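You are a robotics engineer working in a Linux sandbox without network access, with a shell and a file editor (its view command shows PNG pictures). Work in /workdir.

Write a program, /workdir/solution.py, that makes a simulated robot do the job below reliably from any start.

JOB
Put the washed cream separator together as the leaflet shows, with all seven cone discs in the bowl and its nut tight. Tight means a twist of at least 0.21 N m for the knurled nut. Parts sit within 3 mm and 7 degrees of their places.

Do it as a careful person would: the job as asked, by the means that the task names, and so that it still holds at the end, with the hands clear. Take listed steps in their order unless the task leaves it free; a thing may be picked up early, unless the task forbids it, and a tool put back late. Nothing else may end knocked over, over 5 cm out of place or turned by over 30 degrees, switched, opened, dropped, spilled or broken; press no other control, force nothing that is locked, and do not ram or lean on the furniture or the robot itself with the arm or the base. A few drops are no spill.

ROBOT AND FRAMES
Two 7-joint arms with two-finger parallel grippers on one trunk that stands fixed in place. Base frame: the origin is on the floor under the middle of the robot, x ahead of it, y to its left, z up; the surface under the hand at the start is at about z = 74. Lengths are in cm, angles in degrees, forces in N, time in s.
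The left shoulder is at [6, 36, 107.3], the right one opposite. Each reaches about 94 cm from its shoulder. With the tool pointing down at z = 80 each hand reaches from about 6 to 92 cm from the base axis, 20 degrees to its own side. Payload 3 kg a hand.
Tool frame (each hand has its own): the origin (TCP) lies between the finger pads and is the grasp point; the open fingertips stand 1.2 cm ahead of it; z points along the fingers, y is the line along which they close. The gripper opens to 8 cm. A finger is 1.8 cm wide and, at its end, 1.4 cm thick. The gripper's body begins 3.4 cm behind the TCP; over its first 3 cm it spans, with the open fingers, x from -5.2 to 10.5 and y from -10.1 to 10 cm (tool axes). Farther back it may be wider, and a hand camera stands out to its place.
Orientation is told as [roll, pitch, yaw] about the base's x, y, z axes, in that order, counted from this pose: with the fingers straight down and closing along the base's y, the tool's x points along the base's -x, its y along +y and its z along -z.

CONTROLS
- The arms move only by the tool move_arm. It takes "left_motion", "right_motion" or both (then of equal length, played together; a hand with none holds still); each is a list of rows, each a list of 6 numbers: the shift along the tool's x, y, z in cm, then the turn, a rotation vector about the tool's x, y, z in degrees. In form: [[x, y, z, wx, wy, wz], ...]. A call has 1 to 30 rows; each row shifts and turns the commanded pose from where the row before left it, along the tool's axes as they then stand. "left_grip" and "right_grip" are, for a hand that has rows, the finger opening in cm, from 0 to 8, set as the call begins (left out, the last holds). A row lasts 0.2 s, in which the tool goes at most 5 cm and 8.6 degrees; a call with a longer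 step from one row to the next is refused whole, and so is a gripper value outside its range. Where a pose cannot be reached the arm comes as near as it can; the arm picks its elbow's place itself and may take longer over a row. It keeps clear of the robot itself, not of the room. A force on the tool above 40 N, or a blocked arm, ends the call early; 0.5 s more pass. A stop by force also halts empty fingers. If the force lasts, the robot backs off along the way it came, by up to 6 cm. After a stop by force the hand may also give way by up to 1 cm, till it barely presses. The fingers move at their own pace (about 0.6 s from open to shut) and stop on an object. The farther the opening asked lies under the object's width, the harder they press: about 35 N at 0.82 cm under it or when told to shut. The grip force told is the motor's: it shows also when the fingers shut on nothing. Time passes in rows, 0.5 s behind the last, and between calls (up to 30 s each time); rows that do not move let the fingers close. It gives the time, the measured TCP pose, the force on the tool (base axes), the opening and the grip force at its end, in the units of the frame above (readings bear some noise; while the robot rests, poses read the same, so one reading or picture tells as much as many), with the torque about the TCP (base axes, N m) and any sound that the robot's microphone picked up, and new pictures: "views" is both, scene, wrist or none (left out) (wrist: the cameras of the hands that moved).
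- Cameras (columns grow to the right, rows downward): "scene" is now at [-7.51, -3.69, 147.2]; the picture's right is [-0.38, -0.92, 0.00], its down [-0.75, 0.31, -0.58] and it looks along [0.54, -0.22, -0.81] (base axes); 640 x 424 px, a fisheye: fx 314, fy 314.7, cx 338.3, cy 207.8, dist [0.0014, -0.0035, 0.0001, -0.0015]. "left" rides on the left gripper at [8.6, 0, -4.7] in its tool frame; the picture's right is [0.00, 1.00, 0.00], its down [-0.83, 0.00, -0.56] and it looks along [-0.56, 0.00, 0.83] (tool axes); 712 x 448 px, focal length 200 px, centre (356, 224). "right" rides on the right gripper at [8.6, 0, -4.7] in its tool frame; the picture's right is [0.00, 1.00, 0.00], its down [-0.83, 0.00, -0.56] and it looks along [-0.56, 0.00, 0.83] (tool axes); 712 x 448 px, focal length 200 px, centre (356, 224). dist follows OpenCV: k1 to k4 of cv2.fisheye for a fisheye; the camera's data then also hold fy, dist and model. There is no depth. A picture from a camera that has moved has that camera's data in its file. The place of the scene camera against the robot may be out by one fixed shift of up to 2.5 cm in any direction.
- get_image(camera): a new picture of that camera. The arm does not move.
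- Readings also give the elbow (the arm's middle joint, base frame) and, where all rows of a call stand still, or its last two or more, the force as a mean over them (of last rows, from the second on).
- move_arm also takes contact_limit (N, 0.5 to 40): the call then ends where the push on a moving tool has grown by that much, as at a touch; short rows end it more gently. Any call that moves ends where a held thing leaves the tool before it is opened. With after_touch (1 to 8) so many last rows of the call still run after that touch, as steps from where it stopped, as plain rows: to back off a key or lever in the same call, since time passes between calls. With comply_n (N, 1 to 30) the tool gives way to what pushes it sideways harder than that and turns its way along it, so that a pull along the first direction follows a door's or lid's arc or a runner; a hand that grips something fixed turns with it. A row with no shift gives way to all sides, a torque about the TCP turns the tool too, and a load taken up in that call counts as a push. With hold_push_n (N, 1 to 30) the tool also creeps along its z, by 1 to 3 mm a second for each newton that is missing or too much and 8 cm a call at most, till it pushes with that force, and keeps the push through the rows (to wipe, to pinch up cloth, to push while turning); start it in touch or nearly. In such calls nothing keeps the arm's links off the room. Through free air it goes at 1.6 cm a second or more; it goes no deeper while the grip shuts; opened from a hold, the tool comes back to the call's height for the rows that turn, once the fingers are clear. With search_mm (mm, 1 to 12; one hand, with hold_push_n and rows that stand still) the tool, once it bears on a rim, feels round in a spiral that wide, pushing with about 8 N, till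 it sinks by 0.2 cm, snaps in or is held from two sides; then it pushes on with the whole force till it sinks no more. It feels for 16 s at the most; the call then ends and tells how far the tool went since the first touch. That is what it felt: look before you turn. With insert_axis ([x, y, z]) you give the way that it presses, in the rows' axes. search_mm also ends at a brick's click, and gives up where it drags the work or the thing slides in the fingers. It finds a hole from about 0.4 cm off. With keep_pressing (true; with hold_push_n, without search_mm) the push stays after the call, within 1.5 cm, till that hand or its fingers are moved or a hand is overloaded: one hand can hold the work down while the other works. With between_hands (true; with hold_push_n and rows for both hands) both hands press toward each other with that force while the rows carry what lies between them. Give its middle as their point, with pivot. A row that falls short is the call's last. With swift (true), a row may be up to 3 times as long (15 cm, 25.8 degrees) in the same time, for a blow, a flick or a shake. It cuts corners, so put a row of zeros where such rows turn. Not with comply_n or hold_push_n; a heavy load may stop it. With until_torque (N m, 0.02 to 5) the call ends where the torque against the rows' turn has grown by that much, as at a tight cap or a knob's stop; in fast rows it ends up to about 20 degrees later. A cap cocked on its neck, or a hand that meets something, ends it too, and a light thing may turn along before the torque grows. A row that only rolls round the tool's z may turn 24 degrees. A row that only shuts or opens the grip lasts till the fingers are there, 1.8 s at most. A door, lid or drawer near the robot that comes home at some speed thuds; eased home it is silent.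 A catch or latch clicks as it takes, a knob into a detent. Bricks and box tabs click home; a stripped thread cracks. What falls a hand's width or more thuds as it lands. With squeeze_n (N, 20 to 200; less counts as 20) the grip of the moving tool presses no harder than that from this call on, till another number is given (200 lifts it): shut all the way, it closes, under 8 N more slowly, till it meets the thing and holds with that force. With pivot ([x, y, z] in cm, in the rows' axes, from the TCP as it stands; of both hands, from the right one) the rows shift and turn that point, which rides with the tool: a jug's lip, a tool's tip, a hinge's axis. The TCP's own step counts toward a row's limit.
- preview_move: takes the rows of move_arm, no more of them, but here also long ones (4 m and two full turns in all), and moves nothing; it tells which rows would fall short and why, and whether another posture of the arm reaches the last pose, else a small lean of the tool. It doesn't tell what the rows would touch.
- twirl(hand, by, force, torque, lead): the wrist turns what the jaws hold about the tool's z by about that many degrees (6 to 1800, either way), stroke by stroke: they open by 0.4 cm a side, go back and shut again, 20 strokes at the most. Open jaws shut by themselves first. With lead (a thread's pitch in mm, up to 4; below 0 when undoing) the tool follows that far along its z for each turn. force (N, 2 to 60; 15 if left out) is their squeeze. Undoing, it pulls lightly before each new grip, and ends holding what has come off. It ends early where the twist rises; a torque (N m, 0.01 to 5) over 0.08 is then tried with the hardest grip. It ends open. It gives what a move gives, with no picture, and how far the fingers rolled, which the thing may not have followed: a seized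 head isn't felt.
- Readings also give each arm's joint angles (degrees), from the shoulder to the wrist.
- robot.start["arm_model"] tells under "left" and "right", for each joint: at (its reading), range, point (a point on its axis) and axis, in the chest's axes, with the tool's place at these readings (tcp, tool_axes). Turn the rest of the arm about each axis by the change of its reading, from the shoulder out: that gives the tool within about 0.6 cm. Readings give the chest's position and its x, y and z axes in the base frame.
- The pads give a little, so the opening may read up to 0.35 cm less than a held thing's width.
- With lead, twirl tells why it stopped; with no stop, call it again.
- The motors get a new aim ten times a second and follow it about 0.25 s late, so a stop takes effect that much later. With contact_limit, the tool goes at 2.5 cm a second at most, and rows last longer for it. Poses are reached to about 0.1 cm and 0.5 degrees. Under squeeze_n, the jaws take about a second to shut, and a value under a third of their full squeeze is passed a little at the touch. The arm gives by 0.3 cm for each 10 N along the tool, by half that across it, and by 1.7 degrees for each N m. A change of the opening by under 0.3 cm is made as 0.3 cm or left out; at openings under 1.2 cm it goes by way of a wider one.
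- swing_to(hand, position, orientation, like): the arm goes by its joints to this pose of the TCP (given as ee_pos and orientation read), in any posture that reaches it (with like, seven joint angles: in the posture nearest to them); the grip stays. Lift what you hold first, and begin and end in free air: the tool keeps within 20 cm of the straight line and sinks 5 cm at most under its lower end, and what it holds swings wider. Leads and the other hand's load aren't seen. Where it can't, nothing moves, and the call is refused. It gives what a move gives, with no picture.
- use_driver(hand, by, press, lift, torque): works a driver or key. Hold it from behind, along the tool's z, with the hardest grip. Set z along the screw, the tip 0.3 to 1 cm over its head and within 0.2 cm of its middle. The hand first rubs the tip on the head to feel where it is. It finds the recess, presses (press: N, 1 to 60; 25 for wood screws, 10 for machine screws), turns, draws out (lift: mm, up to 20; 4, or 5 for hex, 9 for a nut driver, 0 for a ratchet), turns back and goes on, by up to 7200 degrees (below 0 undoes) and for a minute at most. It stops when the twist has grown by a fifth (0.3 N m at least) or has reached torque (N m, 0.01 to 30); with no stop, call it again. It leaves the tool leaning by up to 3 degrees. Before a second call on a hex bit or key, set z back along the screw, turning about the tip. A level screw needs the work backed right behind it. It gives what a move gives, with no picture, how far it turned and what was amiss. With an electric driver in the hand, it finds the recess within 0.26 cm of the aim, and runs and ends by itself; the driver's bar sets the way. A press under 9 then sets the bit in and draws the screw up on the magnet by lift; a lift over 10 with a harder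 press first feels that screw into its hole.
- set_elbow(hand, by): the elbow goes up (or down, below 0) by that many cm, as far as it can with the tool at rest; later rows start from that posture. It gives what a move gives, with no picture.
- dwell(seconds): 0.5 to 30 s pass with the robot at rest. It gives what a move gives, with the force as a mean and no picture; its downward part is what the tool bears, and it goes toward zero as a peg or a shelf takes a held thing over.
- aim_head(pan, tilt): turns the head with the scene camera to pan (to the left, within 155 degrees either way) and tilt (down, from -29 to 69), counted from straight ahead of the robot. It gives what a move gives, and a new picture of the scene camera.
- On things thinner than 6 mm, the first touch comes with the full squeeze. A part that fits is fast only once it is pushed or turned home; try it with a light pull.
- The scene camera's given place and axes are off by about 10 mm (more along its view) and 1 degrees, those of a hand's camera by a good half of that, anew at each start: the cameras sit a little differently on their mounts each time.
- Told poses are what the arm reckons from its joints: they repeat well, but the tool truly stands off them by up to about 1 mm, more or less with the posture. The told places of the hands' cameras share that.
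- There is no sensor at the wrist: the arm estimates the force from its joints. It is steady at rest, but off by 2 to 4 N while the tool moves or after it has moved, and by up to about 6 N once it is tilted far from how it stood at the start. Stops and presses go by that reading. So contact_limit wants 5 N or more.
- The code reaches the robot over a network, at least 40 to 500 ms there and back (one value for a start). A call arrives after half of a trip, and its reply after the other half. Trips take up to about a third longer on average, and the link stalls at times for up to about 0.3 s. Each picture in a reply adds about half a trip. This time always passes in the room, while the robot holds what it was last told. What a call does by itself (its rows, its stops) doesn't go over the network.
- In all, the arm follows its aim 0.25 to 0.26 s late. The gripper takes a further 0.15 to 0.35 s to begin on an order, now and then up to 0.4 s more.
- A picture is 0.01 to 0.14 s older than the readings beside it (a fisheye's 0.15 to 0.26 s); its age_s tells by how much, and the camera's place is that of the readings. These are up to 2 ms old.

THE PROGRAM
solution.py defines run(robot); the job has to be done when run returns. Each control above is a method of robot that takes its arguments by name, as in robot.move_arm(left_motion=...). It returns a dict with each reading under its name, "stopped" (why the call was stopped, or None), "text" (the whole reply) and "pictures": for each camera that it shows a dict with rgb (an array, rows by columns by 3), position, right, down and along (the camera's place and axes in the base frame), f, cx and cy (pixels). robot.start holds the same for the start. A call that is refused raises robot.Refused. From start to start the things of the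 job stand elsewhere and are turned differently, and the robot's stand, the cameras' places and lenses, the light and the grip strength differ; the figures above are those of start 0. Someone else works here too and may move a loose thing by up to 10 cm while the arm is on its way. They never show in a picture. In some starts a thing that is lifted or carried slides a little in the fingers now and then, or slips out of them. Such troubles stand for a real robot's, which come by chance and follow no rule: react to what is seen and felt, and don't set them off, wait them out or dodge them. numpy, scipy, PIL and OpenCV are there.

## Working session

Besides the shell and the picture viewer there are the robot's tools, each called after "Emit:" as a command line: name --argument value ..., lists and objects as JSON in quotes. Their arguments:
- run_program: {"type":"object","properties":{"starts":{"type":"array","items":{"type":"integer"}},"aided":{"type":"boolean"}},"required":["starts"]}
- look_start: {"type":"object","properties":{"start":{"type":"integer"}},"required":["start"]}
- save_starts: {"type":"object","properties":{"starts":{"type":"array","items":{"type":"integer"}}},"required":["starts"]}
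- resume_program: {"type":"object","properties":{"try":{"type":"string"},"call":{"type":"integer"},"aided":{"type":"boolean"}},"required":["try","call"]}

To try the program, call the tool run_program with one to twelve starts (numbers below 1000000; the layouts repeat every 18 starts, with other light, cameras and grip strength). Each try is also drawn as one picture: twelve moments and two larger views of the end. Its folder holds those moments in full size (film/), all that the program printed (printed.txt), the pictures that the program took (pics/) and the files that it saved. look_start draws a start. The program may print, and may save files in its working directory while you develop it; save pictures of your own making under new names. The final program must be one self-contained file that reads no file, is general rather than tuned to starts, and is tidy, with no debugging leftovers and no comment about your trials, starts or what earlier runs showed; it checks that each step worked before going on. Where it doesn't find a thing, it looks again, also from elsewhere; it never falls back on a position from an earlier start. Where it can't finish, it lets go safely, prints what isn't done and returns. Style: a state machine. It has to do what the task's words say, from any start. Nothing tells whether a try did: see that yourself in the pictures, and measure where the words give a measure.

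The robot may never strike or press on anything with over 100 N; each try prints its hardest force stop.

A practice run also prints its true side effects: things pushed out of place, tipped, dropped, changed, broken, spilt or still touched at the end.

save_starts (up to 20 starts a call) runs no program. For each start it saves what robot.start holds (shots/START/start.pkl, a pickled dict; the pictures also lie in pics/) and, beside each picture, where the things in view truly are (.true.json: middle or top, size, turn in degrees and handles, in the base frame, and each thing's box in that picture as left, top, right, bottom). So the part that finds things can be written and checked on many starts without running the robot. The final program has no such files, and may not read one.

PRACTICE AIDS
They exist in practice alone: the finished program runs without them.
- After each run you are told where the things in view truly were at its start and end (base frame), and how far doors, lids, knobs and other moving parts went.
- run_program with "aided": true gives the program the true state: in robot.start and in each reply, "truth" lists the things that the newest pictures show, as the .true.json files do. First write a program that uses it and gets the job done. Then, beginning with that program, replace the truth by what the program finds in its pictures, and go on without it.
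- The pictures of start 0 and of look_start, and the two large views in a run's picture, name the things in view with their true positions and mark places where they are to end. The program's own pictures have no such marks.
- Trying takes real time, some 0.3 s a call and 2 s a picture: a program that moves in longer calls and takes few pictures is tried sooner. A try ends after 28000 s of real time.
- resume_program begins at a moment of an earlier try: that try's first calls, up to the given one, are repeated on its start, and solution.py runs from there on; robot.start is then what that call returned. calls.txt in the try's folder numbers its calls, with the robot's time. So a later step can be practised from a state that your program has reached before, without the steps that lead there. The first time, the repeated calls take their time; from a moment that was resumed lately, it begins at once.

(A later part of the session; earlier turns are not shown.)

Emit:
run_program --starts '[15,114,126,128,131,133,134,135,138,139,143]' --aided true

```text
start 15: the program ran to its end; ended at 1139 s after 703 calls; force stops 1, the hardest at 40 N; side effects: none; picture: runs/067_start15/film.png
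truly, at the start (base frame, cm): bowl base middle [66.3, -2.8, 78.6], turned 75.0 degrees; rubber ring middle [58.9, 7.4, 76.1], turned -90.0 degrees; cone disc middle [41.5, 23.2, 77.0], turned -70.0 degrees; cone disc middle [43.9, 16.5, 77.0], turned -70.0 degrees; cone disc middle [46.4, 9.7, 77.0], turned -70.0 degrees; cone disc middle [48.8, 2.9, 77.0], turned -70.0 degrees; cone disc middle [34.3, 20.7, 77.0], turned -70.0 degrees; cone disc middle [36.8, 13.9, 77.0], turned -70.0 degrees; cone disc middle [39.2, 7.1, 77.0], turned -70.0 degrees; necked disc middle [41.6, 0.3, 77.4], turned -70.0 degrees; bowl hood middle [76.5, 21.4, 77.0], turned 67.0 degrees; milk spout middle [55.6, -40.8, 76.8], turned -165.0 degrees; cream spout middle [39.1, -37.6, 76.2], turned -86.0 degrees; float chamber middle [40.4, -62.3, 75.7], turned 76.0 degrees; float middle [35.4, -9.0, 74.8], turned 130.0 degrees; milk vat middle [64.1, -61.8, 77.1], turned -22.0 degrees
truly, at the end (base frame, cm): rubber ring middle [58.9, 7.4, 76.1], turned -90.0 degrees; cone disc middle [41.5, 23.2, 77.0], turned -70.0 degrees; cone disc middle [43.9, 16.5, 77.0], turned -70.0 degrees; cone disc middle [46.4, 9.7, 77.0], turned -70.0 degrees; cone disc middle [48.8, 2.9, 77.0], turned -70.0 degrees; cone disc middle [34.3, 20.7, 77.0], turned -70.0 degrees; cone disc middle [36.8, 13.9, 77.0], turned -70.0 degrees; cone disc middle [39.2, 7.1, 77.0], turned -70.0 degrees; necked disc middle [41.6, 0.3, 77.4], turned -70.0 degrees; milk spout middle [49.2, -15.3, 82.7], turned 135.0 degrees; cream spout middle [49.3, -18.9, 87.1], turned -135.0 degrees; float chamber middle [51.1, -17.1, 90.3], turned 161.0 degrees; float middle [51.1, -17.1, 90.5], turned 150.0 degrees; milk vat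 middle [51.0, -17.1, 94.4], turned 28.0 degrees; vat stopper middle [51.3, -17.0, 96.1], turned -114.0 degrees; knurled nut middle [68.4, -14.5, 74.6], turned 29.0 degrees
push True 2.6s foot 0.01 [0.4, 1.6, 0.6] 0.07 0.07 cream[-1,1,87.1]-135 cham[-2,1,90.3] FLOAT[-1,1,90.5] vat[-2,0,94.4] -> cream[-1,1,87.1]-135 cham[-2,0,90.3] FLOAT[-1,1,90.5] vat[-3,-1,94.4]
J dwell #185 cream[-2,-1,87.1]-133 cham[-3,-1,90.3] FLOAT[-3,0,90.5]
0.36 0.48 0.07 0.08 ok cream[0,0,87.1]-134 cham[0,0,90.3] FLOAT[0,-1,90.5] vat[0,0,94.4]
J dwell #435 cream[-1,0,87.1]-138 cham[-2,0,90.3] FLOAT[-1,2,90.5]
0.47 0.70 0.00 0.07 ok cream[0,-1,87.1]-135 cham[0,-1,90.3] FLOAT[0,-1,90.5] vat[-1,-1,94.4]
dwell:2+0/2 1254 R#197 #197 check>find#446 judge>accept#464 R#471 #471

start 114: the program ran to its end; ended at 850 s after 461 calls; force stops 0; side effects: none; picture: runs/067_start114/film.png
truly, at the start (base frame, cm): bowl base middle [87.8, 4.2, 78.6], turned -47.0 degrees; rubber ring middle [81.1, 28.7, 76.1], turned -91.0 degrees; cone disc middle [66.3, 37.5, 77.0], turned -80.0 degrees; cone disc middle [67.5, 30.5, 77.0], turned -80.0 degrees; cone disc middle [68.8, 23.4, 77.0], turned -80.0 degrees; cone disc middle [70.1, 16.3, 77.0], turned -80.0 degrees; cone disc middle [58.8, 36.2, 77.0], turned -80.0 degrees; cone disc middle [60.1, 29.1, 77.0], turned -80.0 degrees; cone disc middle [61.3, 22.0, 77.0], turned -80.0 degrees; necked disc middle [62.6, 14.9, 77.4], turned -80.0 degrees; bowl hood middle [90.9, 52.9, 77.0], turned 61.0 degrees; milk spout middle [77.8, -13.6, 76.8], turned -142.0 degrees; cream spout middle [59.4, -4.0, 76.2], turned 91.0 degrees; float chamber middle [64.6, -41.0, 75.7], turned -178.0 degrees; float middle [59.5, -22.2,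 74.8], turned -152.0 degrees; milk vat middle [84.2, -36.0, 77.1], turned 100.0 degrees
truly, at the end (base frame, cm): rubber ring middle [81.1, 28.7, 76.1], turned -91.0 degrees; cone disc middle [66.3, 37.5, 77.0], turned -80.0 degrees; cone disc middle [67.5, 30.5, 77.0], turned -80.0 degrees; cone disc middle [68.8, 23.4, 77.0], turned -80.0 degrees; cone disc middle [70.1, 16.3, 77.0], turned -80.0 degrees; cone disc middle [58.8, 36.2, 77.0], turned -80.0 degrees; cone disc middle [60.1, 29.1, 77.0], turned -80.0 degrees; cone disc middle [61.3, 22.0, 77.0], turned -80.0 degrees; necked disc middle [62.6, 14.9, 77.4], turned -80.0 degrees; milk spout middle [69.3, 4.8, 82.7], turned 136.0 degrees; cream spout middle [69.3, 1.2, 87.1], turned -135.0 degrees; float chamber middle [71.0, 3.0, 90.3], turned -65.0 degrees; milk vat middle [71.1, 2.9, 94.4], turned 141.0 degrees; vat stopper middle [71.1, 2.9, 96.0], turned -121.0 degrees; knurled nut middle [53.5, 7.4, 74.6], turned 100.0 degrees
push True 2.9s foot -0.00 [0.4, 0.9, -0.4] 0.03 0.03 cream[1,0,87.1]-135 cham[0,0,90.3] FLOAT[0,0,90.5] vat[0,0,94.4] -> cream[1,0,87.1]-135 cham[0,0,90.3] FLOAT[0,0,90.5] vat[0,0,94.4]
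J dwell #254 cream[2,1,87.1]-134 cham[2,1,90.3] FLOAT[7,5,90.8]/7
0.06 0.30 0.00 0.03 ok cream[1,0,87.1]-135 cham[0,0,90.3] FLOAT[0,0,90.5] vat[1,-1,94.4]
dwell:1+0/12 open:0+0/1 1124 R#266 #266

start 126: the program ran to its end; ended at 959 s after 441 calls; force stops 0; side effects: none; picture: runs/067_start126/film.png
truly, at the start (base frame, cm): bowl base middle [80.5, -8.8, 78.6], turned 111.0 degrees; rubber ring middle [77.5, 14.2, 76.1], turned -61.0 degrees; cone disc middle [64.1, 23.9, 77.0], turned -108.0 degrees; cone disc middle [61.8, 17.0, 77.0], turned -108.0 degrees; cone disc middle [59.5, 10.2, 77.0], turned -108.0 degrees; cone disc middle [57.3, 3.4, 77.0], turned -108.0 degrees; cone disc middle [56.8, 26.3, 77.0], turned -108.0 degrees; cone disc middle [54.6, 19.4, 77.0], turned -108.0 degrees; cone disc middle [52.3, 12.6, 77.0], turned -108.0 degrees; necked disc middle [50.1, 5.7, 77.4], turned -108.0 degrees; bowl hood middle [59.2, 36.0, 77.0], turned 12.0 degrees; milk spout middle [76.2, -28.6, 76.8], turned -152.0 degrees; cream spout middle [57.3, -28.6, 76.2], turned -104.0 degrees; float chamber middle [62.6, -48.4, 75.7], turned 15.0 degrees; float middle [44.6, -14.8, 74.8], turned -1.0 degrees; milk vat middle [83.7, -47.9, 77.1], turned -72.0 degrees
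truly, at the end (base frame, cm): rubber ring middle [77.4, 14.2, 76.1], turned -61.0 degrees; cone disc middle [64.1, 23.9, 77.0], turned -108.0 degrees; cone disc middle [61.8, 17.0, 77.0], turned -108.0 degrees; cone disc middle [59.5, 10.2, 77.0], turned -108.0 degrees; cone disc middle [57.3, 3.4, 77.0], turned -108.0 degrees; cone disc middle [56.8, 26.3, 77.0], turned -108.0 degrees; cone disc middle [54.6, 19.4, 77.0], turned -108.0 degrees; cone disc middle [52.3, 12.6, 77.0], turned -108.0 degrees; necked disc middle [50.1, 5.7, 77.4], turned -108.0 degrees; milk spout middle [64.2, -5.2, 82.7], turned 135.0 degrees; cream spout middle [64.3, -8.7, 87.1], turned -135.0 degrees; float chamber middle [66.0, -6.9, 90.3], turned -2.0 degrees; milk vat middle [66.0, -7.0, 94.4], turned -92.0 degrees; vat stopper middle [65.9, -7.0, 96.0], turned -67.0 degrees; knurled nut middle [54.4, -6.8, 74.6], turned -153.0 degrees
push True 3.9s foot 0.07 [0.4, 0.2, 3.4] 0.03 0.11 cream[2,0,87.1]-135 cham[0,1,90.3] FLOAT[-1,0,90.5] vat[-1,1,94.5] -> cream[1,0,87.1]-135 cham[0,1,90.3] FLOAT[-1,1,90.5] vat[-1,2,94.4]
J dwell #246 cream[2,0,87.1]-135 cham[1,1,90.3] FLOAT[1,2,90.5]
0.07 0.00 MISSED milk[0,1,82.7]135 cream[2,0,87.1]-135 cham[1,1,90.3] FLOAT[1,2,90.5] vat[0,2,94.4]
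0.00 0.07 ok cream[1,1,87.1]-135 cham[0,1,90.3] FLOAT[-1,1,90.5] vat[0,0,94.4]
dwell:1+1/13 open:0+0/2 1342 #259

start 128: the program ran to its end; ended at 1123 s after 632 calls; force stops 1, the hardest at 40 N; side effects: none; picture: runs/067_start128/film.png
truly, at the start (base frame, cm): bowl base middle [54.6, -5.7, 78.6], turned 171.0 degrees; rubber ring middle [78.6, 19.3, 76.1], turned -64.0 degrees; cone disc middle [64.2, 33.7, 77.0], turned -89.0 degrees; cone disc middle [64.4, 26.5, 77.0], turned -89.0 degrees; cone disc middle [64.6, 19.3, 77.0], turned -89.0 degrees; cone disc middle [64.7, 12.1, 77.0], turned -89.0 degrees; cone disc middle [56.6, 33.6, 77.0], turned -89.0 degrees; cone disc middle [56.8, 26.4, 77.0], turned -89.0 degrees; cone disc middle [57.0, 19.2, 77.0], turned -89.0 degrees; necked disc middle [57.1, 12.0, 77.4], turned -89.0 degrees; bowl hood middle [57.9, 44.5, 77.0], turned -35.0 degrees; milk spout middle [78.3, -21.1, 76.8], turned 76.0 degrees; cream spout middle [59.5, -25.4, 76.2], turned -140.0 degrees; float chamber middle [61.9, -47.6, 75.7], turned 88.0 degrees; float middle [47.8, 9.9, 74.8], turned 87.0 degrees; milk vat middle [78.6, -42.3, 77.1], turned 79.0 degrees
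truly, at the end (base frame, cm): rubber ring middle [78.6, 19.3, 76.1], turned -64.0 degrees; cone disc middle [64.2, 33.7, 77.0], turned -89.0 degrees; cone disc middle [64.4, 26.5, 77.0], turned -89.0 degrees; cone disc middle [64.6, 19.3, 77.0], turned -89.0 degrees; cone disc middle [64.7, 12.1, 77.0], turned -89.0 degrees; cone disc middle [56.6, 33.6, 77.0], turned -89.0 degrees; cone disc middle [56.8, 26.4, 77.0], turned -89.0 degrees; cone disc middle [57.0, 19.2, 77.0], turned -89.0 degrees; necked disc middle [57.1, 12.0, 77.4], turned -89.0 degrees; milk spout middle [64.3, -0.2, 82.7], turned 134.0 degrees; cream spout middle [64.4, -3.8, 87.1], turned -135.0 degrees; float chamber middle [66.0, -2.0, 90.3], turned 92.0 degrees; milk vat middle [66.0, -2.1, 94.4], turned 109.0 degrees; vat stopper middle [65.9, -2.1, 96.0], turned -94.0 degrees; knurled nut middle [83.9, -4.7, 74.6], turned -115.0 degrees
push True 3.1s foot 0.00 [2.3, 0.9, 2.9] 0.07 0.26 0.03 0.03 ok cream[1,0,87.1]-136 cham[0,1,90.3] FLOAT[0,0,90.5] vat[0,0,94.4]
cream[1,2,87.1]-135 cham[0,1,90.3] FLOAT[-1,0,90.5] vat[0,0,94.4] -> cream[1,0,87.1]-136 cham[0,1,90.3] FLOAT[0,0,90.5] vat[0,0,94.4]
J dwell #410 cream[6,-4,87.2]-114/7 cham[7,-7,90.5]/7 FLOAT[18,-11,90.9]/5
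0.07 0.85 0.03 0.03 ok cream[3,1,87.1]-135 cham[1,1,90.3] FLOAT[0,1,90.5] vat[1,0,94.4]
dwell:1+0/9 open:0+0/1 1344 R#186 #186 check>find#421 judge>rebuild#443 #443

start 131: the program ran to its end; ended at 822 s after 448 calls; force stops 0; side effects: none; picture: runs/067_start131/film.png
truly, at the start (base frame, cm): bowl base middle [83.5, 7.4, 78.6], turned -4.0 degrees; rubber ring middle [74.2, 21.7, 76.1], turned -89.0 degrees; cone disc middle [61.6, 33.2, 77.0], turned -87.0 degrees; cone disc middle [62.0, 26.1, 77.0], turned -87.0 degrees; cone disc middle [62.4, 18.9, 77.0], turned -87.0 degrees; cone disc middle [62.8, 11.7, 77.0], turned -87.0 degrees; cone disc middle [54.0, 32.8, 77.0], turned -87.0 degrees; cone disc middle [54.4, 25.6, 77.0], turned -87.0 degrees; cone disc middle [54.8, 18.4, 77.0], turned -87.0 degrees; necked disc middle [55.2, 11.3, 77.4], turned -87.0 degrees; bowl hood middle [83.0, 41.9, 77.0], turned -72.0 degrees; milk spout middle [77.5, -13.3, 76.8], turned -107.0 degrees; cream spout middle [59.2, -26.1, 76.2], turned 81.0 degrees; float chamber middle [55.9, -42.9, 75.7], turned 74.0 degrees; float middle [47.8, -25.7, 74.8], turned 161.0 degrees; milk vat middle [75.0, -34.8, 77.1], turned -3.0 degrees
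truly, at the end (base frame, cm): bowl base middle [66.0, -2.0, 84.6], turned 3.0 degrees; rubber ring middle [74.1, 21.7, 76.1], turned -89.0 degrees; cone disc middle [61.6, 33.2, 77.0], turned -87.0 degrees; cone disc middle [62.0, 26.1, 77.0], turned -87.0 degrees; cone disc middle [62.4, 18.9, 77.0], turned -87.0 degrees; cone disc middle [62.8, 11.7, 77.0], turned -87.0 degrees; cone disc middle [54.0, 32.8, 77.0], turned -87.0 degrees; cone disc middle [54.4, 25.6, 77.0], turned -87.0 degrees; cone disc middle [54.8, 18.4, 77.0], turned -87.0 degrees; necked disc middle [55.2, 11.3, 77.4], turned -87.0 degrees; bowl hood middle [66.1, -2.0, 84.4], turned -109.0 degrees; milk spout middle [64.3, -0.2, 82.7], turned 135.0 degrees; cream spout middle [64.3, -3.7, 87.1], turned -135.0 degrees; float chamber middle [66.1, -1.9, 90.3], turned 33.0 degrees; float middle [65.9, -2.0, 90.5], turned 50.0 degrees; milk vat middle [66.1, -2.0, 94.4], turned 31.0 degrees
push True 3.2s foot 0.05 [-0.5, 0.9, 2.0] 0.03 0.04 cream[1,0,87.1]-135 cham[0,-1,90.3] FLOAT[-1,0,90.5] vat[0,0,94.4] -> cream[1,0,87.1]-135 cham[0,0,90.3] FLOAT[-1,0,90.5] vat[-1,0,94.4]
J dwell #184 cream[-2,2,87.1]-139 cham[-3,2,90.3] FLOAT[-2,0,90.5]
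0.54 0.06 0.03 0.03 ok cream[1,1,87.1]-135 cham[1,1,90.3] FLOAT[-1,0,90.5] vat[1,0,94.4]
dwell:1+0/1 886 inspect>inspect#207 R#214 #214

start 133: the program ran to its end; ended at 1212 s after 628 calls; force stops 0; side effects: none; picture: runs/067_start133/film.png
truly, at the start (base frame, cm): bowl base middle [80.1, -9.1, 78.6], turned -82.0 degrees; rubber ring middle [76.3, 20.0, 76.1], turned -96.0 degrees; cone disc middle [65.1, 30.8, 77.0], turned -92.0 degrees; cone disc middle [64.8, 23.6, 77.0], turned -92.0 degrees; cone disc middle [64.5, 16.4, 77.0], turned -92.0 degrees; cone disc middle [64.2, 9.2, 77.0], turned -92.0 degrees; cone disc middle [57.5, 31.1, 77.0], turned -92.0 degrees; cone disc middle [57.2, 23.9, 77.0], turned -92.0 degrees; cone disc middle [56.9, 16.7, 77.0], turned -92.0 degrees; necked disc middle [56.6, 9.5, 77.4], turned -92.0 degrees; bowl hood middle [73.1, 42.2, 77.0], turned -158.0 degrees; milk spout middle [75.9, -22.3, 76.8], turned 168.0 degrees; cream spout middle [52.5, -20.6, 76.2], turned -156.0 degrees; float chamber middle [56.6, -50.8, 75.7], turned 160.0 degrees; float middle [52.2, -7.1, 74.8], turned -9.0 degrees; milk vat middle [77.1, -43.8, 77.1], turned -86.0 degrees
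truly, at the end (base frame, cm): rubber ring middle [76.3, 20.0, 76.1], turned -96.0 degrees; cone disc middle [65.1, 30.8, 77.0], turned -92.0 degrees; cone disc middle [64.8, 23.6, 77.0], turned -92.0 degrees; cone disc middle [64.5, 16.4, 77.0], turned -92.0 degrees; cone disc middle [64.2, 9.2, 77.0], turned -92.0 degrees; cone disc middle [57.5, 31.1, 77.0], turned -92.0 degrees; cone disc middle [57.2, 23.9, 77.0], turned -92.0 degrees; cone disc middle [56.9, 16.7, 77.0], turned -92.0 degrees; necked disc middle [56.6, 9.5, 77.4], turned -92.0 degrees; milk spout middle [64.1, -5.3, 82.7], turned 137.0 degrees; cream spout middle [64.3, -8.8, 87.1], turned -133.0 degrees; float chamber middle [66.1, -7.0, 90.3], turned 145.0 degrees; milk vat middle [66.0, -7.0, 94.4], turned -55.0 degrees; vat stopper middle [66.0, -6.9, 96.0], turned -127.0 degrees; knurled nut middle [48.2, 7.4, 74.6], turned -121.0 degrees
push True 3.4s foot -0.13 [-0.7, -0.1, -1.0] 0.00 0.03 cream[2,0,87.1]-135 cham[1,0,90.3] FLOAT[-1,0,90.5] vat[0,0,94.4] -> cream[2,0,87.1]-135 cham[0,0,90.3] FLOAT[-1,0,90.5] vat[0,0,94.4]
J dwell #221 cream[1,-1,87.1]-135 cham[2,0,90.3] FLOAT[1,-5,90.7]/6
0.06 0.07 MISSED milk[1,-1,82.7]135 cream[1,-1,87.1]-135 cham[2,0,90.3] FLOAT[1,-5,90.7]/6 vat[1,1,94.4]
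0.03 0.03 ok cream[1,1,87.1]-135 cham[0,1,90.3] FLOAT[-1,1,90.5] vat[-1,1,94.4]
J dwell #433 cream[1,-1,87.1]-132 cham[0,0,90.3] FLOAT[0,-5,90.7]/5
0.07 0.69 0.06 0.07 ok cream[0,0,87.1]-133 cham[1,0,90.3] FLOAT[1,0,90.5] vat[0,0,94.4]
dwell:2+0/11 open:0+0/1 1537 #234 R#446 #446

start 134: the program ran to its end; ended at 873 s after 447 calls; force stops 0; side effects: none; picture: runs/067_start134/film.png
truly, at the start (base frame, cm): bowl base middle [89.7, 26.2, 78.6], turned 70.0 degrees; rubber ring middle [77.3, 22.7, 76.1], turned -106.0 degrees; cone disc middle [62.3, 36.6, 77.0], turned -92.0 degrees; cone disc middle [62.1, 29.4, 77.0], turned -92.0 degrees; cone disc middle [61.8, 22.2, 77.0], turned -92.0 degrees; cone disc middle [61.6, 15.0, 77.0], turned -92.0 degrees; cone disc middle [54.8, 36.9, 77.0], turned -92.0 degrees; cone disc middle [54.5, 29.7, 77.0], turned -92.0 degrees; cone disc middle [54.2, 22.5, 77.0], turned -92.0 degrees; necked disc middle [54.0, 15.3, 77.4], turned -92.0 degrees; bowl hood middle [87.5, 1.6, 77.0], turned -84.0 degrees; milk spout middle [75.9, -16.6, 76.8], turned 95.0 degrees; cream spout middle [58.4, -16.5, 76.2], turned -76.0 degrees; float chamber middle [61.1, -38.5, 75.7], turned -9.0 degrees; float middle [61.0, -2.4, 74.8], turned -133.0 degrees; milk vat middle [93.9, -36.2, 77.1], turned 162.0 degrees
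truly, at the end (base frame, cm): rubber ring middle [77.3, 22.7, 76.1], turned -106.0 degrees; cone disc middle [62.3, 36.6, 77.0], turned -92.0 degrees; cone disc middle [62.1, 29.4, 77.0], turned -92.0 degrees; cone disc middle [61.8, 22.2, 77.0], turned -92.0 degrees; cone disc middle [61.6, 15.0, 77.0], turned -92.0 degrees; cone disc middle [54.8, 36.9, 77.0], turned -92.0 degrees; cone disc middle [54.5, 29.7, 77.0], turned -92.0 degrees; cone disc middle [54.2, 22.5, 77.0], turned -92.0 degrees; necked disc middle [54.0, 15.3, 77.4], turned -92.0 degrees; milk spout middle [69.3, -0.2, 82.7], turned 135.0 degrees; cream spout middle [69.3, -3.7, 87.1], turned -135.0 degrees; float chamber middle [71.0, -2.1, 90.3], turned -67.0 degrees; milk vat middle [71.0, -2.1, 94.4], turned 129.0 degrees; vat stopper middle [70.9, -2.2, 96.0], turned -126.0 degrees; knurled nut middle [53.9, 2.5, 74.6], turned 38.0 degrees
push True 3.2s foot 0.06 [-1.0, 1.8, 1.2] 0.00 0.00 cream[0,0,87.1]-135 cham[1,0,90.3] FLOAT[0,1,90.5] vat[1,1,94.4] -> cream[0,0,87.1]-135 cham[2,0,90.3] FLOAT[0,0,90.5] vat[2,0,94.4]
J dwell #204 cream[1,-1,87.1]-136 cham[2,0,90.3] FLOAT[1,-1,90.5]
0.08 0.15 0.00 0.00 ok cream[0,0,87.1]-135 cham[1,0,90.3] FLOAT[0,0,90.5] vat[1,0,94.4]
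dwell:1+1/14 open:0+0/2 1212 R#214 #214

start 135: the program ran to its end; ended at 888 s after 511 calls; force stops 0; side effects: none; picture: runs/067_start135/film.png
truly, at the start (base frame, cm): bowl base middle [81.3, -21.2, 78.6], turned -37.0 degrees; rubber ring middle [80.3, -1.8, 76.1], turned -55.0 degrees; cone disc middle [56.2, 23.3, 77.0], turned -79.0 degrees; cone disc middle [57.6, 16.2, 77.0], turned -79.0 degrees; cone disc middle [58.9, 9.1, 77.0], turned -79.0 degrees; cone disc middle [60.3, 2.1, 77.0], turned -79.0 degrees; cone disc middle [48.7, 21.8, 77.0], turned -79.0 degrees; cone disc middle [50.1, 14.7, 77.0], turned -79.0 degrees; cone disc middle [51.5, 7.7, 77.0], turned -79.0 degrees; necked disc middle [52.8, 0.6, 77.4], turned -79.0 degrees; bowl hood middle [83.1, 22.2, 77.0], turned 96.0 degrees; milk spout middle [69.4, -36.1, 76.8], turned 91.0 degrees; cream spout middle [52.8, -34.5, 76.2], turned -48.0 degrees; float chamber middle [61.8, -58.8, 75.7], turned -145.0 degrees; float middle [57.2, -13.8, 74.8], turned 5.0 degrees; milk vat middle [85.7, -45.7, 77.1], turned -16.0 degrees
truly, at the end (base frame, cm): rubber ring middle [80.3, -1.8, 76.1], turned -55.0 degrees; cone disc middle [56.2, 23.3, 77.0], turned -79.0 degrees; cone disc middle [57.6, 16.2, 77.0], turned -79.0 degrees; cone disc middle [58.9, 9.1, 77.0], turned -79.0 degrees; cone disc middle [60.3, 2.1, 77.0], turned -79.0 degrees; cone disc middle [48.7, 21.8, 77.0], turned -79.0 degrees; cone disc middle [50.1, 14.7, 77.0], turned -79.0 degrees; cone disc middle [51.5, 7.7, 77.0], turned -79.0 degrees; necked disc middle [52.8, 0.6, 77.4], turned -79.0 degrees; milk spout middle [64.2, -15.2, 82.7], turned 135.0 degrees; cream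 spout middle [64.2, -18.7, 87.1], turned -135.0 degrees; float chamber middle [66.0, -17.0, 90.3], turned -146.0 degrees; float middle [65.8, -16.9, 90.5], turned -45.0 degrees; milk vat middle [66.0, -17.0, 94.4], turned -68.0 degrees; vat stopper middle [66.2, -16.9, 96.1], turned 7.0 degrees; knurled nut middle [49.4, -14.7, 74.6], turned 27.0 degrees
push True 2.6s foot -0.02 [0.0, -1.4, 1.9] 0.06 0.04 cream[1,2,87.1]-135 cham[1,2,90.3] FLOAT[0,1,90.5] vat[0,2,94.4] -> cream[1,2,87.1]-135 cham[0,2,90.3] FLOAT[-1,1,90.5] vat[0,1,94.4]
J dwell #250 cream[0,-1,87.1]-134 cham[0,-2,90.3] FLOAT[-6,-3,90.7]/6
0.38 0.36 0.06 0.13 ok cream[1,1,87.1]-135 cham[1,0,90.3] FLOAT[-1,1,90.5] vat[1,0,94.4]
dwell:1+0/14 open:0+0/2 1180 check>find#261 judge>rebuild#282 #282

start 138: the program ran to its end; ended at 980 s after 620 calls; force stops 0; side effects: none; picture: runs/067_start138/film.png
truly, at the start (base frame, cm): bowl base middle [77.7, -7.2, 79.6], turned -24.0 degrees; rubber ring middle [75.5, 3.3, 76.1], turned -96.0 degrees; cone disc middle [55.5, 18.8, 77.0], turned -88.0 degrees; cone disc middle [55.8, 11.6, 77.0], turned -88.0 degrees; cone disc middle [56.0, 4.4, 77.0], turned -88.0 degrees; cone disc middle [56.3, -2.8, 77.0], turned -88.0 degrees; cone disc middle [47.9, 18.5, 77.0], turned -88.0 degrees; cone disc middle [48.2, 11.3, 77.0], turned -88.0 degrees; cone disc middle [48.4, 4.1, 77.0], turned -88.0 degrees; necked disc middle [48.7, -3.1, 77.4], turned -88.0 degrees; bowl hood middle [71.8, 20.9, 77.0], turned -173.0 degrees; milk spout middle [75.7, -28.8, 76.8], turned 100.0 degrees; cream spout middle [50.1, -41.5, 76.2], turned 127.0 degrees; float chamber middle [50.6, -64.6, 75.7], turned -6.0 degrees; float middle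 [44.3, -23.3, 74.8], turned -4.0 degrees; milk vat middle [81.5, -52.6, 77.1], turned -148.0 degrees
truly, at the end (base frame, cm): rubber ring middle [75.4, 3.3, 76.1], turned -96.0 degrees; cone disc middle [55.5, 18.8, 77.0], turned -88.0 degrees; cone disc middle [55.8, 11.6, 77.0], turned -88.0 degrees; cone disc middle [56.0, 4.4, 77.0], turned -88.0 degrees; cone disc middle [56.3, -2.8, 77.0], turned -88.0 degrees; cone disc middle [47.9, 18.5, 77.0], turned -88.0 degrees; cone disc middle [48.2, 11.3, 77.0], turned -88.0 degrees; cone disc middle [48.4, 4.1, 77.0], turned -88.0 degrees; necked disc middle [48.7, -3.1, 77.4], turned -88.0 degrees; milk spout middle [59.3, -15.2, 82.7], turned 132.0 degrees; cream spout middle [59.4, -18.8, 87.1], turned -135.0 degrees; float chamber middle [61.0, -17.1, 90.3], turned -18.0 degrees; milk vat middle [60.9, -17.0, 94.4], turned -64.0 degrees; vat stopper middle [61.0, -17.0, 96.0], turned -112.0 degrees; knurled nut middle [63.6, -30.1, 74.6], turned -34.0 degrees
push True 2.9s foot 0.05 [1.3, 0.1, 2.7] 0.03 0.07 cream[1,-1,87.1]-135 cham[-1,-1,90.3] FLOAT[-1,0,90.5] vat[-1,0,94.4] -> cream[1,-1,87.1]-135 cham[-1,0,90.3] FLOAT[-1,0,90.5] vat[-1,0,94.4]
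J dwell #215 cream[-1,2,87.1]-135 cham[-1,1,90.3] FLOAT[-2,2,90.5]
0.17 0.43 0.03 0.06 ok cream[0,0,87.1]-135 cham[0,0,90.3] FLOAT[-1,0,90.5] vat[-1,0,94.4]
J dwell #424 cream[-1,2,87.1]-138 cham[-2,2,90.3] FLOAT[-1,0,90.5]
0.28 0.83 0.07 0.04 ok cream[2,0,87.1]-135 cham[0,-1,90.3] FLOAT[-1,-1,90.5] vat[-1,0,94.4]
dwell:2+0/4 1153 grasp>choose#90 approach>find#93 #111 R#228 #228 R#437 #437

start 139: the program ran to its end; ended at 1039 s after 647 calls; force stops 1, the hardest at 40 N; side effects: none; picture: runs/067_start139/film.png
truly, at the start (base frame, cm): bowl base middle [69.0, -6.3, 78.6], turned -28.0 degrees; rubber ring middle [59.2, 6.0, 76.1], turned -91.0 degrees; cone disc middle [49.3, 19.4, 77.0], turned -89.0 degrees; cone disc middle [49.5, 12.2, 77.0], turned -89.0 degrees; cone disc middle [49.6, 5.0, 77.0], turned -89.0 degrees; cone disc middle [49.8, -2.2, 77.0], turned -89.0 degrees; cone disc middle [41.7, 19.2, 77.0], turned -89.0 degrees; cone disc middle [41.9, 12.0, 77.0], turned -89.0 degrees; cone disc middle [42.0, 4.8, 77.0], turned -89.0 degrees; necked disc middle [42.2, -2.4, 77.4], turned -89.0 degrees; bowl hood middle [68.2, 19.9, 77.0], turned -77.0 degrees; milk spout middle [58.4, -26.4, 76.8], turned 81.0 degrees; cream spout middle [39.1, -44.9, 76.2], turned -178.0 degrees; float chamber middle [42.4, -59.7, 75.7], turned 118.0 degrees; float middle [41.3, -28.0, 74.8], turned -143.0 degrees; milk vat middle [61.6, -63.5, 77.1], turned -179.0 degrees
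truly, at the end (base frame, cm): rubber ring middle [59.2, 6.0, 76.1], turned -91.0 degrees; cone disc middle [49.3, 19.4, 77.0], turned -89.0 degrees; cone disc middle [49.5, 12.2, 77.0], turned -89.0 degrees; cone disc middle [49.6, 5.0, 77.0], turned -89.0 degrees; cone disc middle [49.8, -2.2, 77.0], turned -89.0 degrees; cone disc middle [41.7, 19.2, 77.0], turned -89.0 degrees; cone disc middle [41.9, 12.0, 77.0], turned -89.0 degrees; cone disc middle [42.0, 4.8, 77.0], turned -89.0 degrees; necked disc middle [42.2, -2.4, 77.4], turned -89.0 degrees; milk spout middle [49.2, -15.2, 82.7], turned 135.0 degrees; cream spout middle [49.2, -18.8, 87.1], turned -135.0 degrees; float chamber middle [51.1, -16.9, 90.3], turned 143.0 degrees; float middle [50.9, -16.9, 90.5], turned -52.0 degrees; milk vat middle [51.1, -16.9, 94.4], turned -113.0 degrees; vat stopper middle [51.1, -16.9, 96.0], turned -112.0 degrees; knurled nut middle [39.0, -9.6, 74.6], turned -75.0 degrees
push True 2.5s foot 0.06 [-0.4, 1.9, 1.9] 0.06 0.07 cream[1,0,87.1]-135 cham[0,0,90.3] FLOAT[1,1,90.5] vat[-1,1,94.4] -> cream[1,0,87.1]-135 cham[0,0,90.3] FLOAT[0,0,90.5] vat[-1,1,94.4]
J dwell #200 cream[-2,1,87.1]-137 cham[-2,1,90.3] FLOAT[-3,0,90.5]
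0.08 0.59 0.52 0.59 0.03 0.07 ok cream[0,-1,87.1]-135 cham[1,1,90.3] FLOAT[-1,1,90.5] vat[1,1,94.4]
dwell:1+0/2 1203 R#212 #212 inspect>inspect#390 R#415 #415

start 143: the program ran to its end; ended at 1077 s after 551 calls; force stops 0; side effects: none; picture: runs/067_start143/film.png
truly, at the start (base frame, cm): bowl base middle [73.8, 15.2, 78.6], turned 95.0 degrees; rubber ring middle [64.0, 15.7, 76.1], turned -90.0 degrees; cone disc middle [55.2, 33.8, 77.0], turned -92.0 degrees; cone disc middle [55.0, 26.6, 77.0], turned -92.0 degrees; cone disc middle [54.8, 19.5, 77.0], turned -92.0 degrees; cone disc middle [54.6, 12.3, 77.0], turned -92.0 degrees; cone disc middle [47.6, 34.1, 77.0], turned -92.0 degrees; cone disc middle [47.4, 26.9, 77.0], turned -92.0 degrees; cone disc middle [47.2, 19.7, 77.0], turned -92.0 degrees; necked disc middle [47.0, 12.5, 77.4], turned -92.0 degrees; bowl hood middle [83.3, 19.6, 77.0], turned 56.0 degrees; milk spout middle [68.2, -19.0, 76.8], turned -135.0 degrees; cream spout middle [45.4, -19.6, 76.2], turned 27.0 degrees; float chamber middle [44.3, -39.9, 75.7], turned -129.0 degrees; float middle [44.9, 2.3, 74.8], turned -100.0 degrees; milk vat middle [66.8, -49.5, 77.1], turned 65.0 degrees
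truly, at the end (base frame, cm): bowl base middle [56.0, -7.0, 84.6], turned 89.0 degrees; rubber ring middle [64.0, 15.7, 76.1], turned -90.0 degrees; cone disc middle [55.2, 33.8, 77.0], turned -92.0 degrees; cone disc middle [55.0, 26.6, 77.0], turned -92.0 degrees; cone disc middle [54.8, 19.5, 77.0], turned -92.0 degrees; cone disc middle [54.6, 12.3, 77.0], turned -92.0 degrees; cone disc middle [47.6, 34.1, 77.0], turned -92.0 degrees; cone disc middle [47.4, 26.9, 77.0], turned -92.0 degrees; cone disc middle [47.2, 19.7, 77.0], turned -92.0 degrees; necked disc middle [47.0, 12.5, 77.4], turned -92.0 degrees; bowl hood middle [55.9, -6.9, 84.4], turned 35.0 degrees; milk spout middle [54.3, -5.2, 82.7], turned 135.0 degrees; cream spout middle [54.3, -8.7, 87.1], turned -135.0 degrees; float chamber middle [56.1, -7.0, 90.3], turned -124.0 degrees; float middle [56.0, -7.0, 90.5], turned -107.0 degrees; milk vat middle [56.0, -6.9, 94.4], turned 97.0 degrees
push True 3.0s foot 0.08 [-1.6, 0.7, 1.5] 0.03 0.03 cream[0,1,87.1]-135 cham[2,1,90.3] FLOAT[1,0,90.5] vat[0,1,94.4] -> cream[0,1,87.1]-135 cham[1,1,90.3] FLOAT[0,0,90.5] vat[0,1,94.4]
J dwell #295 cream[-6,6,87.5]-136/2 cham[-6,6,91.0]/2 FLOAT[-7,4,91.7]/2
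0.39 0.85 0.07 0.04 ok cream[1,0,87.1]-135 cham[2,0,90.3] FLOAT[1,0,90.5] vat[1,1,94.4]
dwell:1+0/14 open:0+0/2 1355 carry>lost#102 lost>find#104 #122 R#311 #311
```

```bash
cd /workdir && ls && wc -l src/*.py && cat build.sh
```

```text
build.sh
dev
pics
runs
shots
solution.py
src
start0
tab.py
   128 src/a_geometry.py
   196 src/b_shapes.py
   331 src/c_vision.py
   408 src/d_scene.py
   376 src/e_plan.py
   197 src/f_arms.py
   649 src/g_job.py
  2285 total
#!/bin/bash
cd /workdir; cat src/[a-z]_*.py > solution.py; [ "$1" = final ] || cat dev/hook.py $2 >> solution.py; python3 -c "import solution"
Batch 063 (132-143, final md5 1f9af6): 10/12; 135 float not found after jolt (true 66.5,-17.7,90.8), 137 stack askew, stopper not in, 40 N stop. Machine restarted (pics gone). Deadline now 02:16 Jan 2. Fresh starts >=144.
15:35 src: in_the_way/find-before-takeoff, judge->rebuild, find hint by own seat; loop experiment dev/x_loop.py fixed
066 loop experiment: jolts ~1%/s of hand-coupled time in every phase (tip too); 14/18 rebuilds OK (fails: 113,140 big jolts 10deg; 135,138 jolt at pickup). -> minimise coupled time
```

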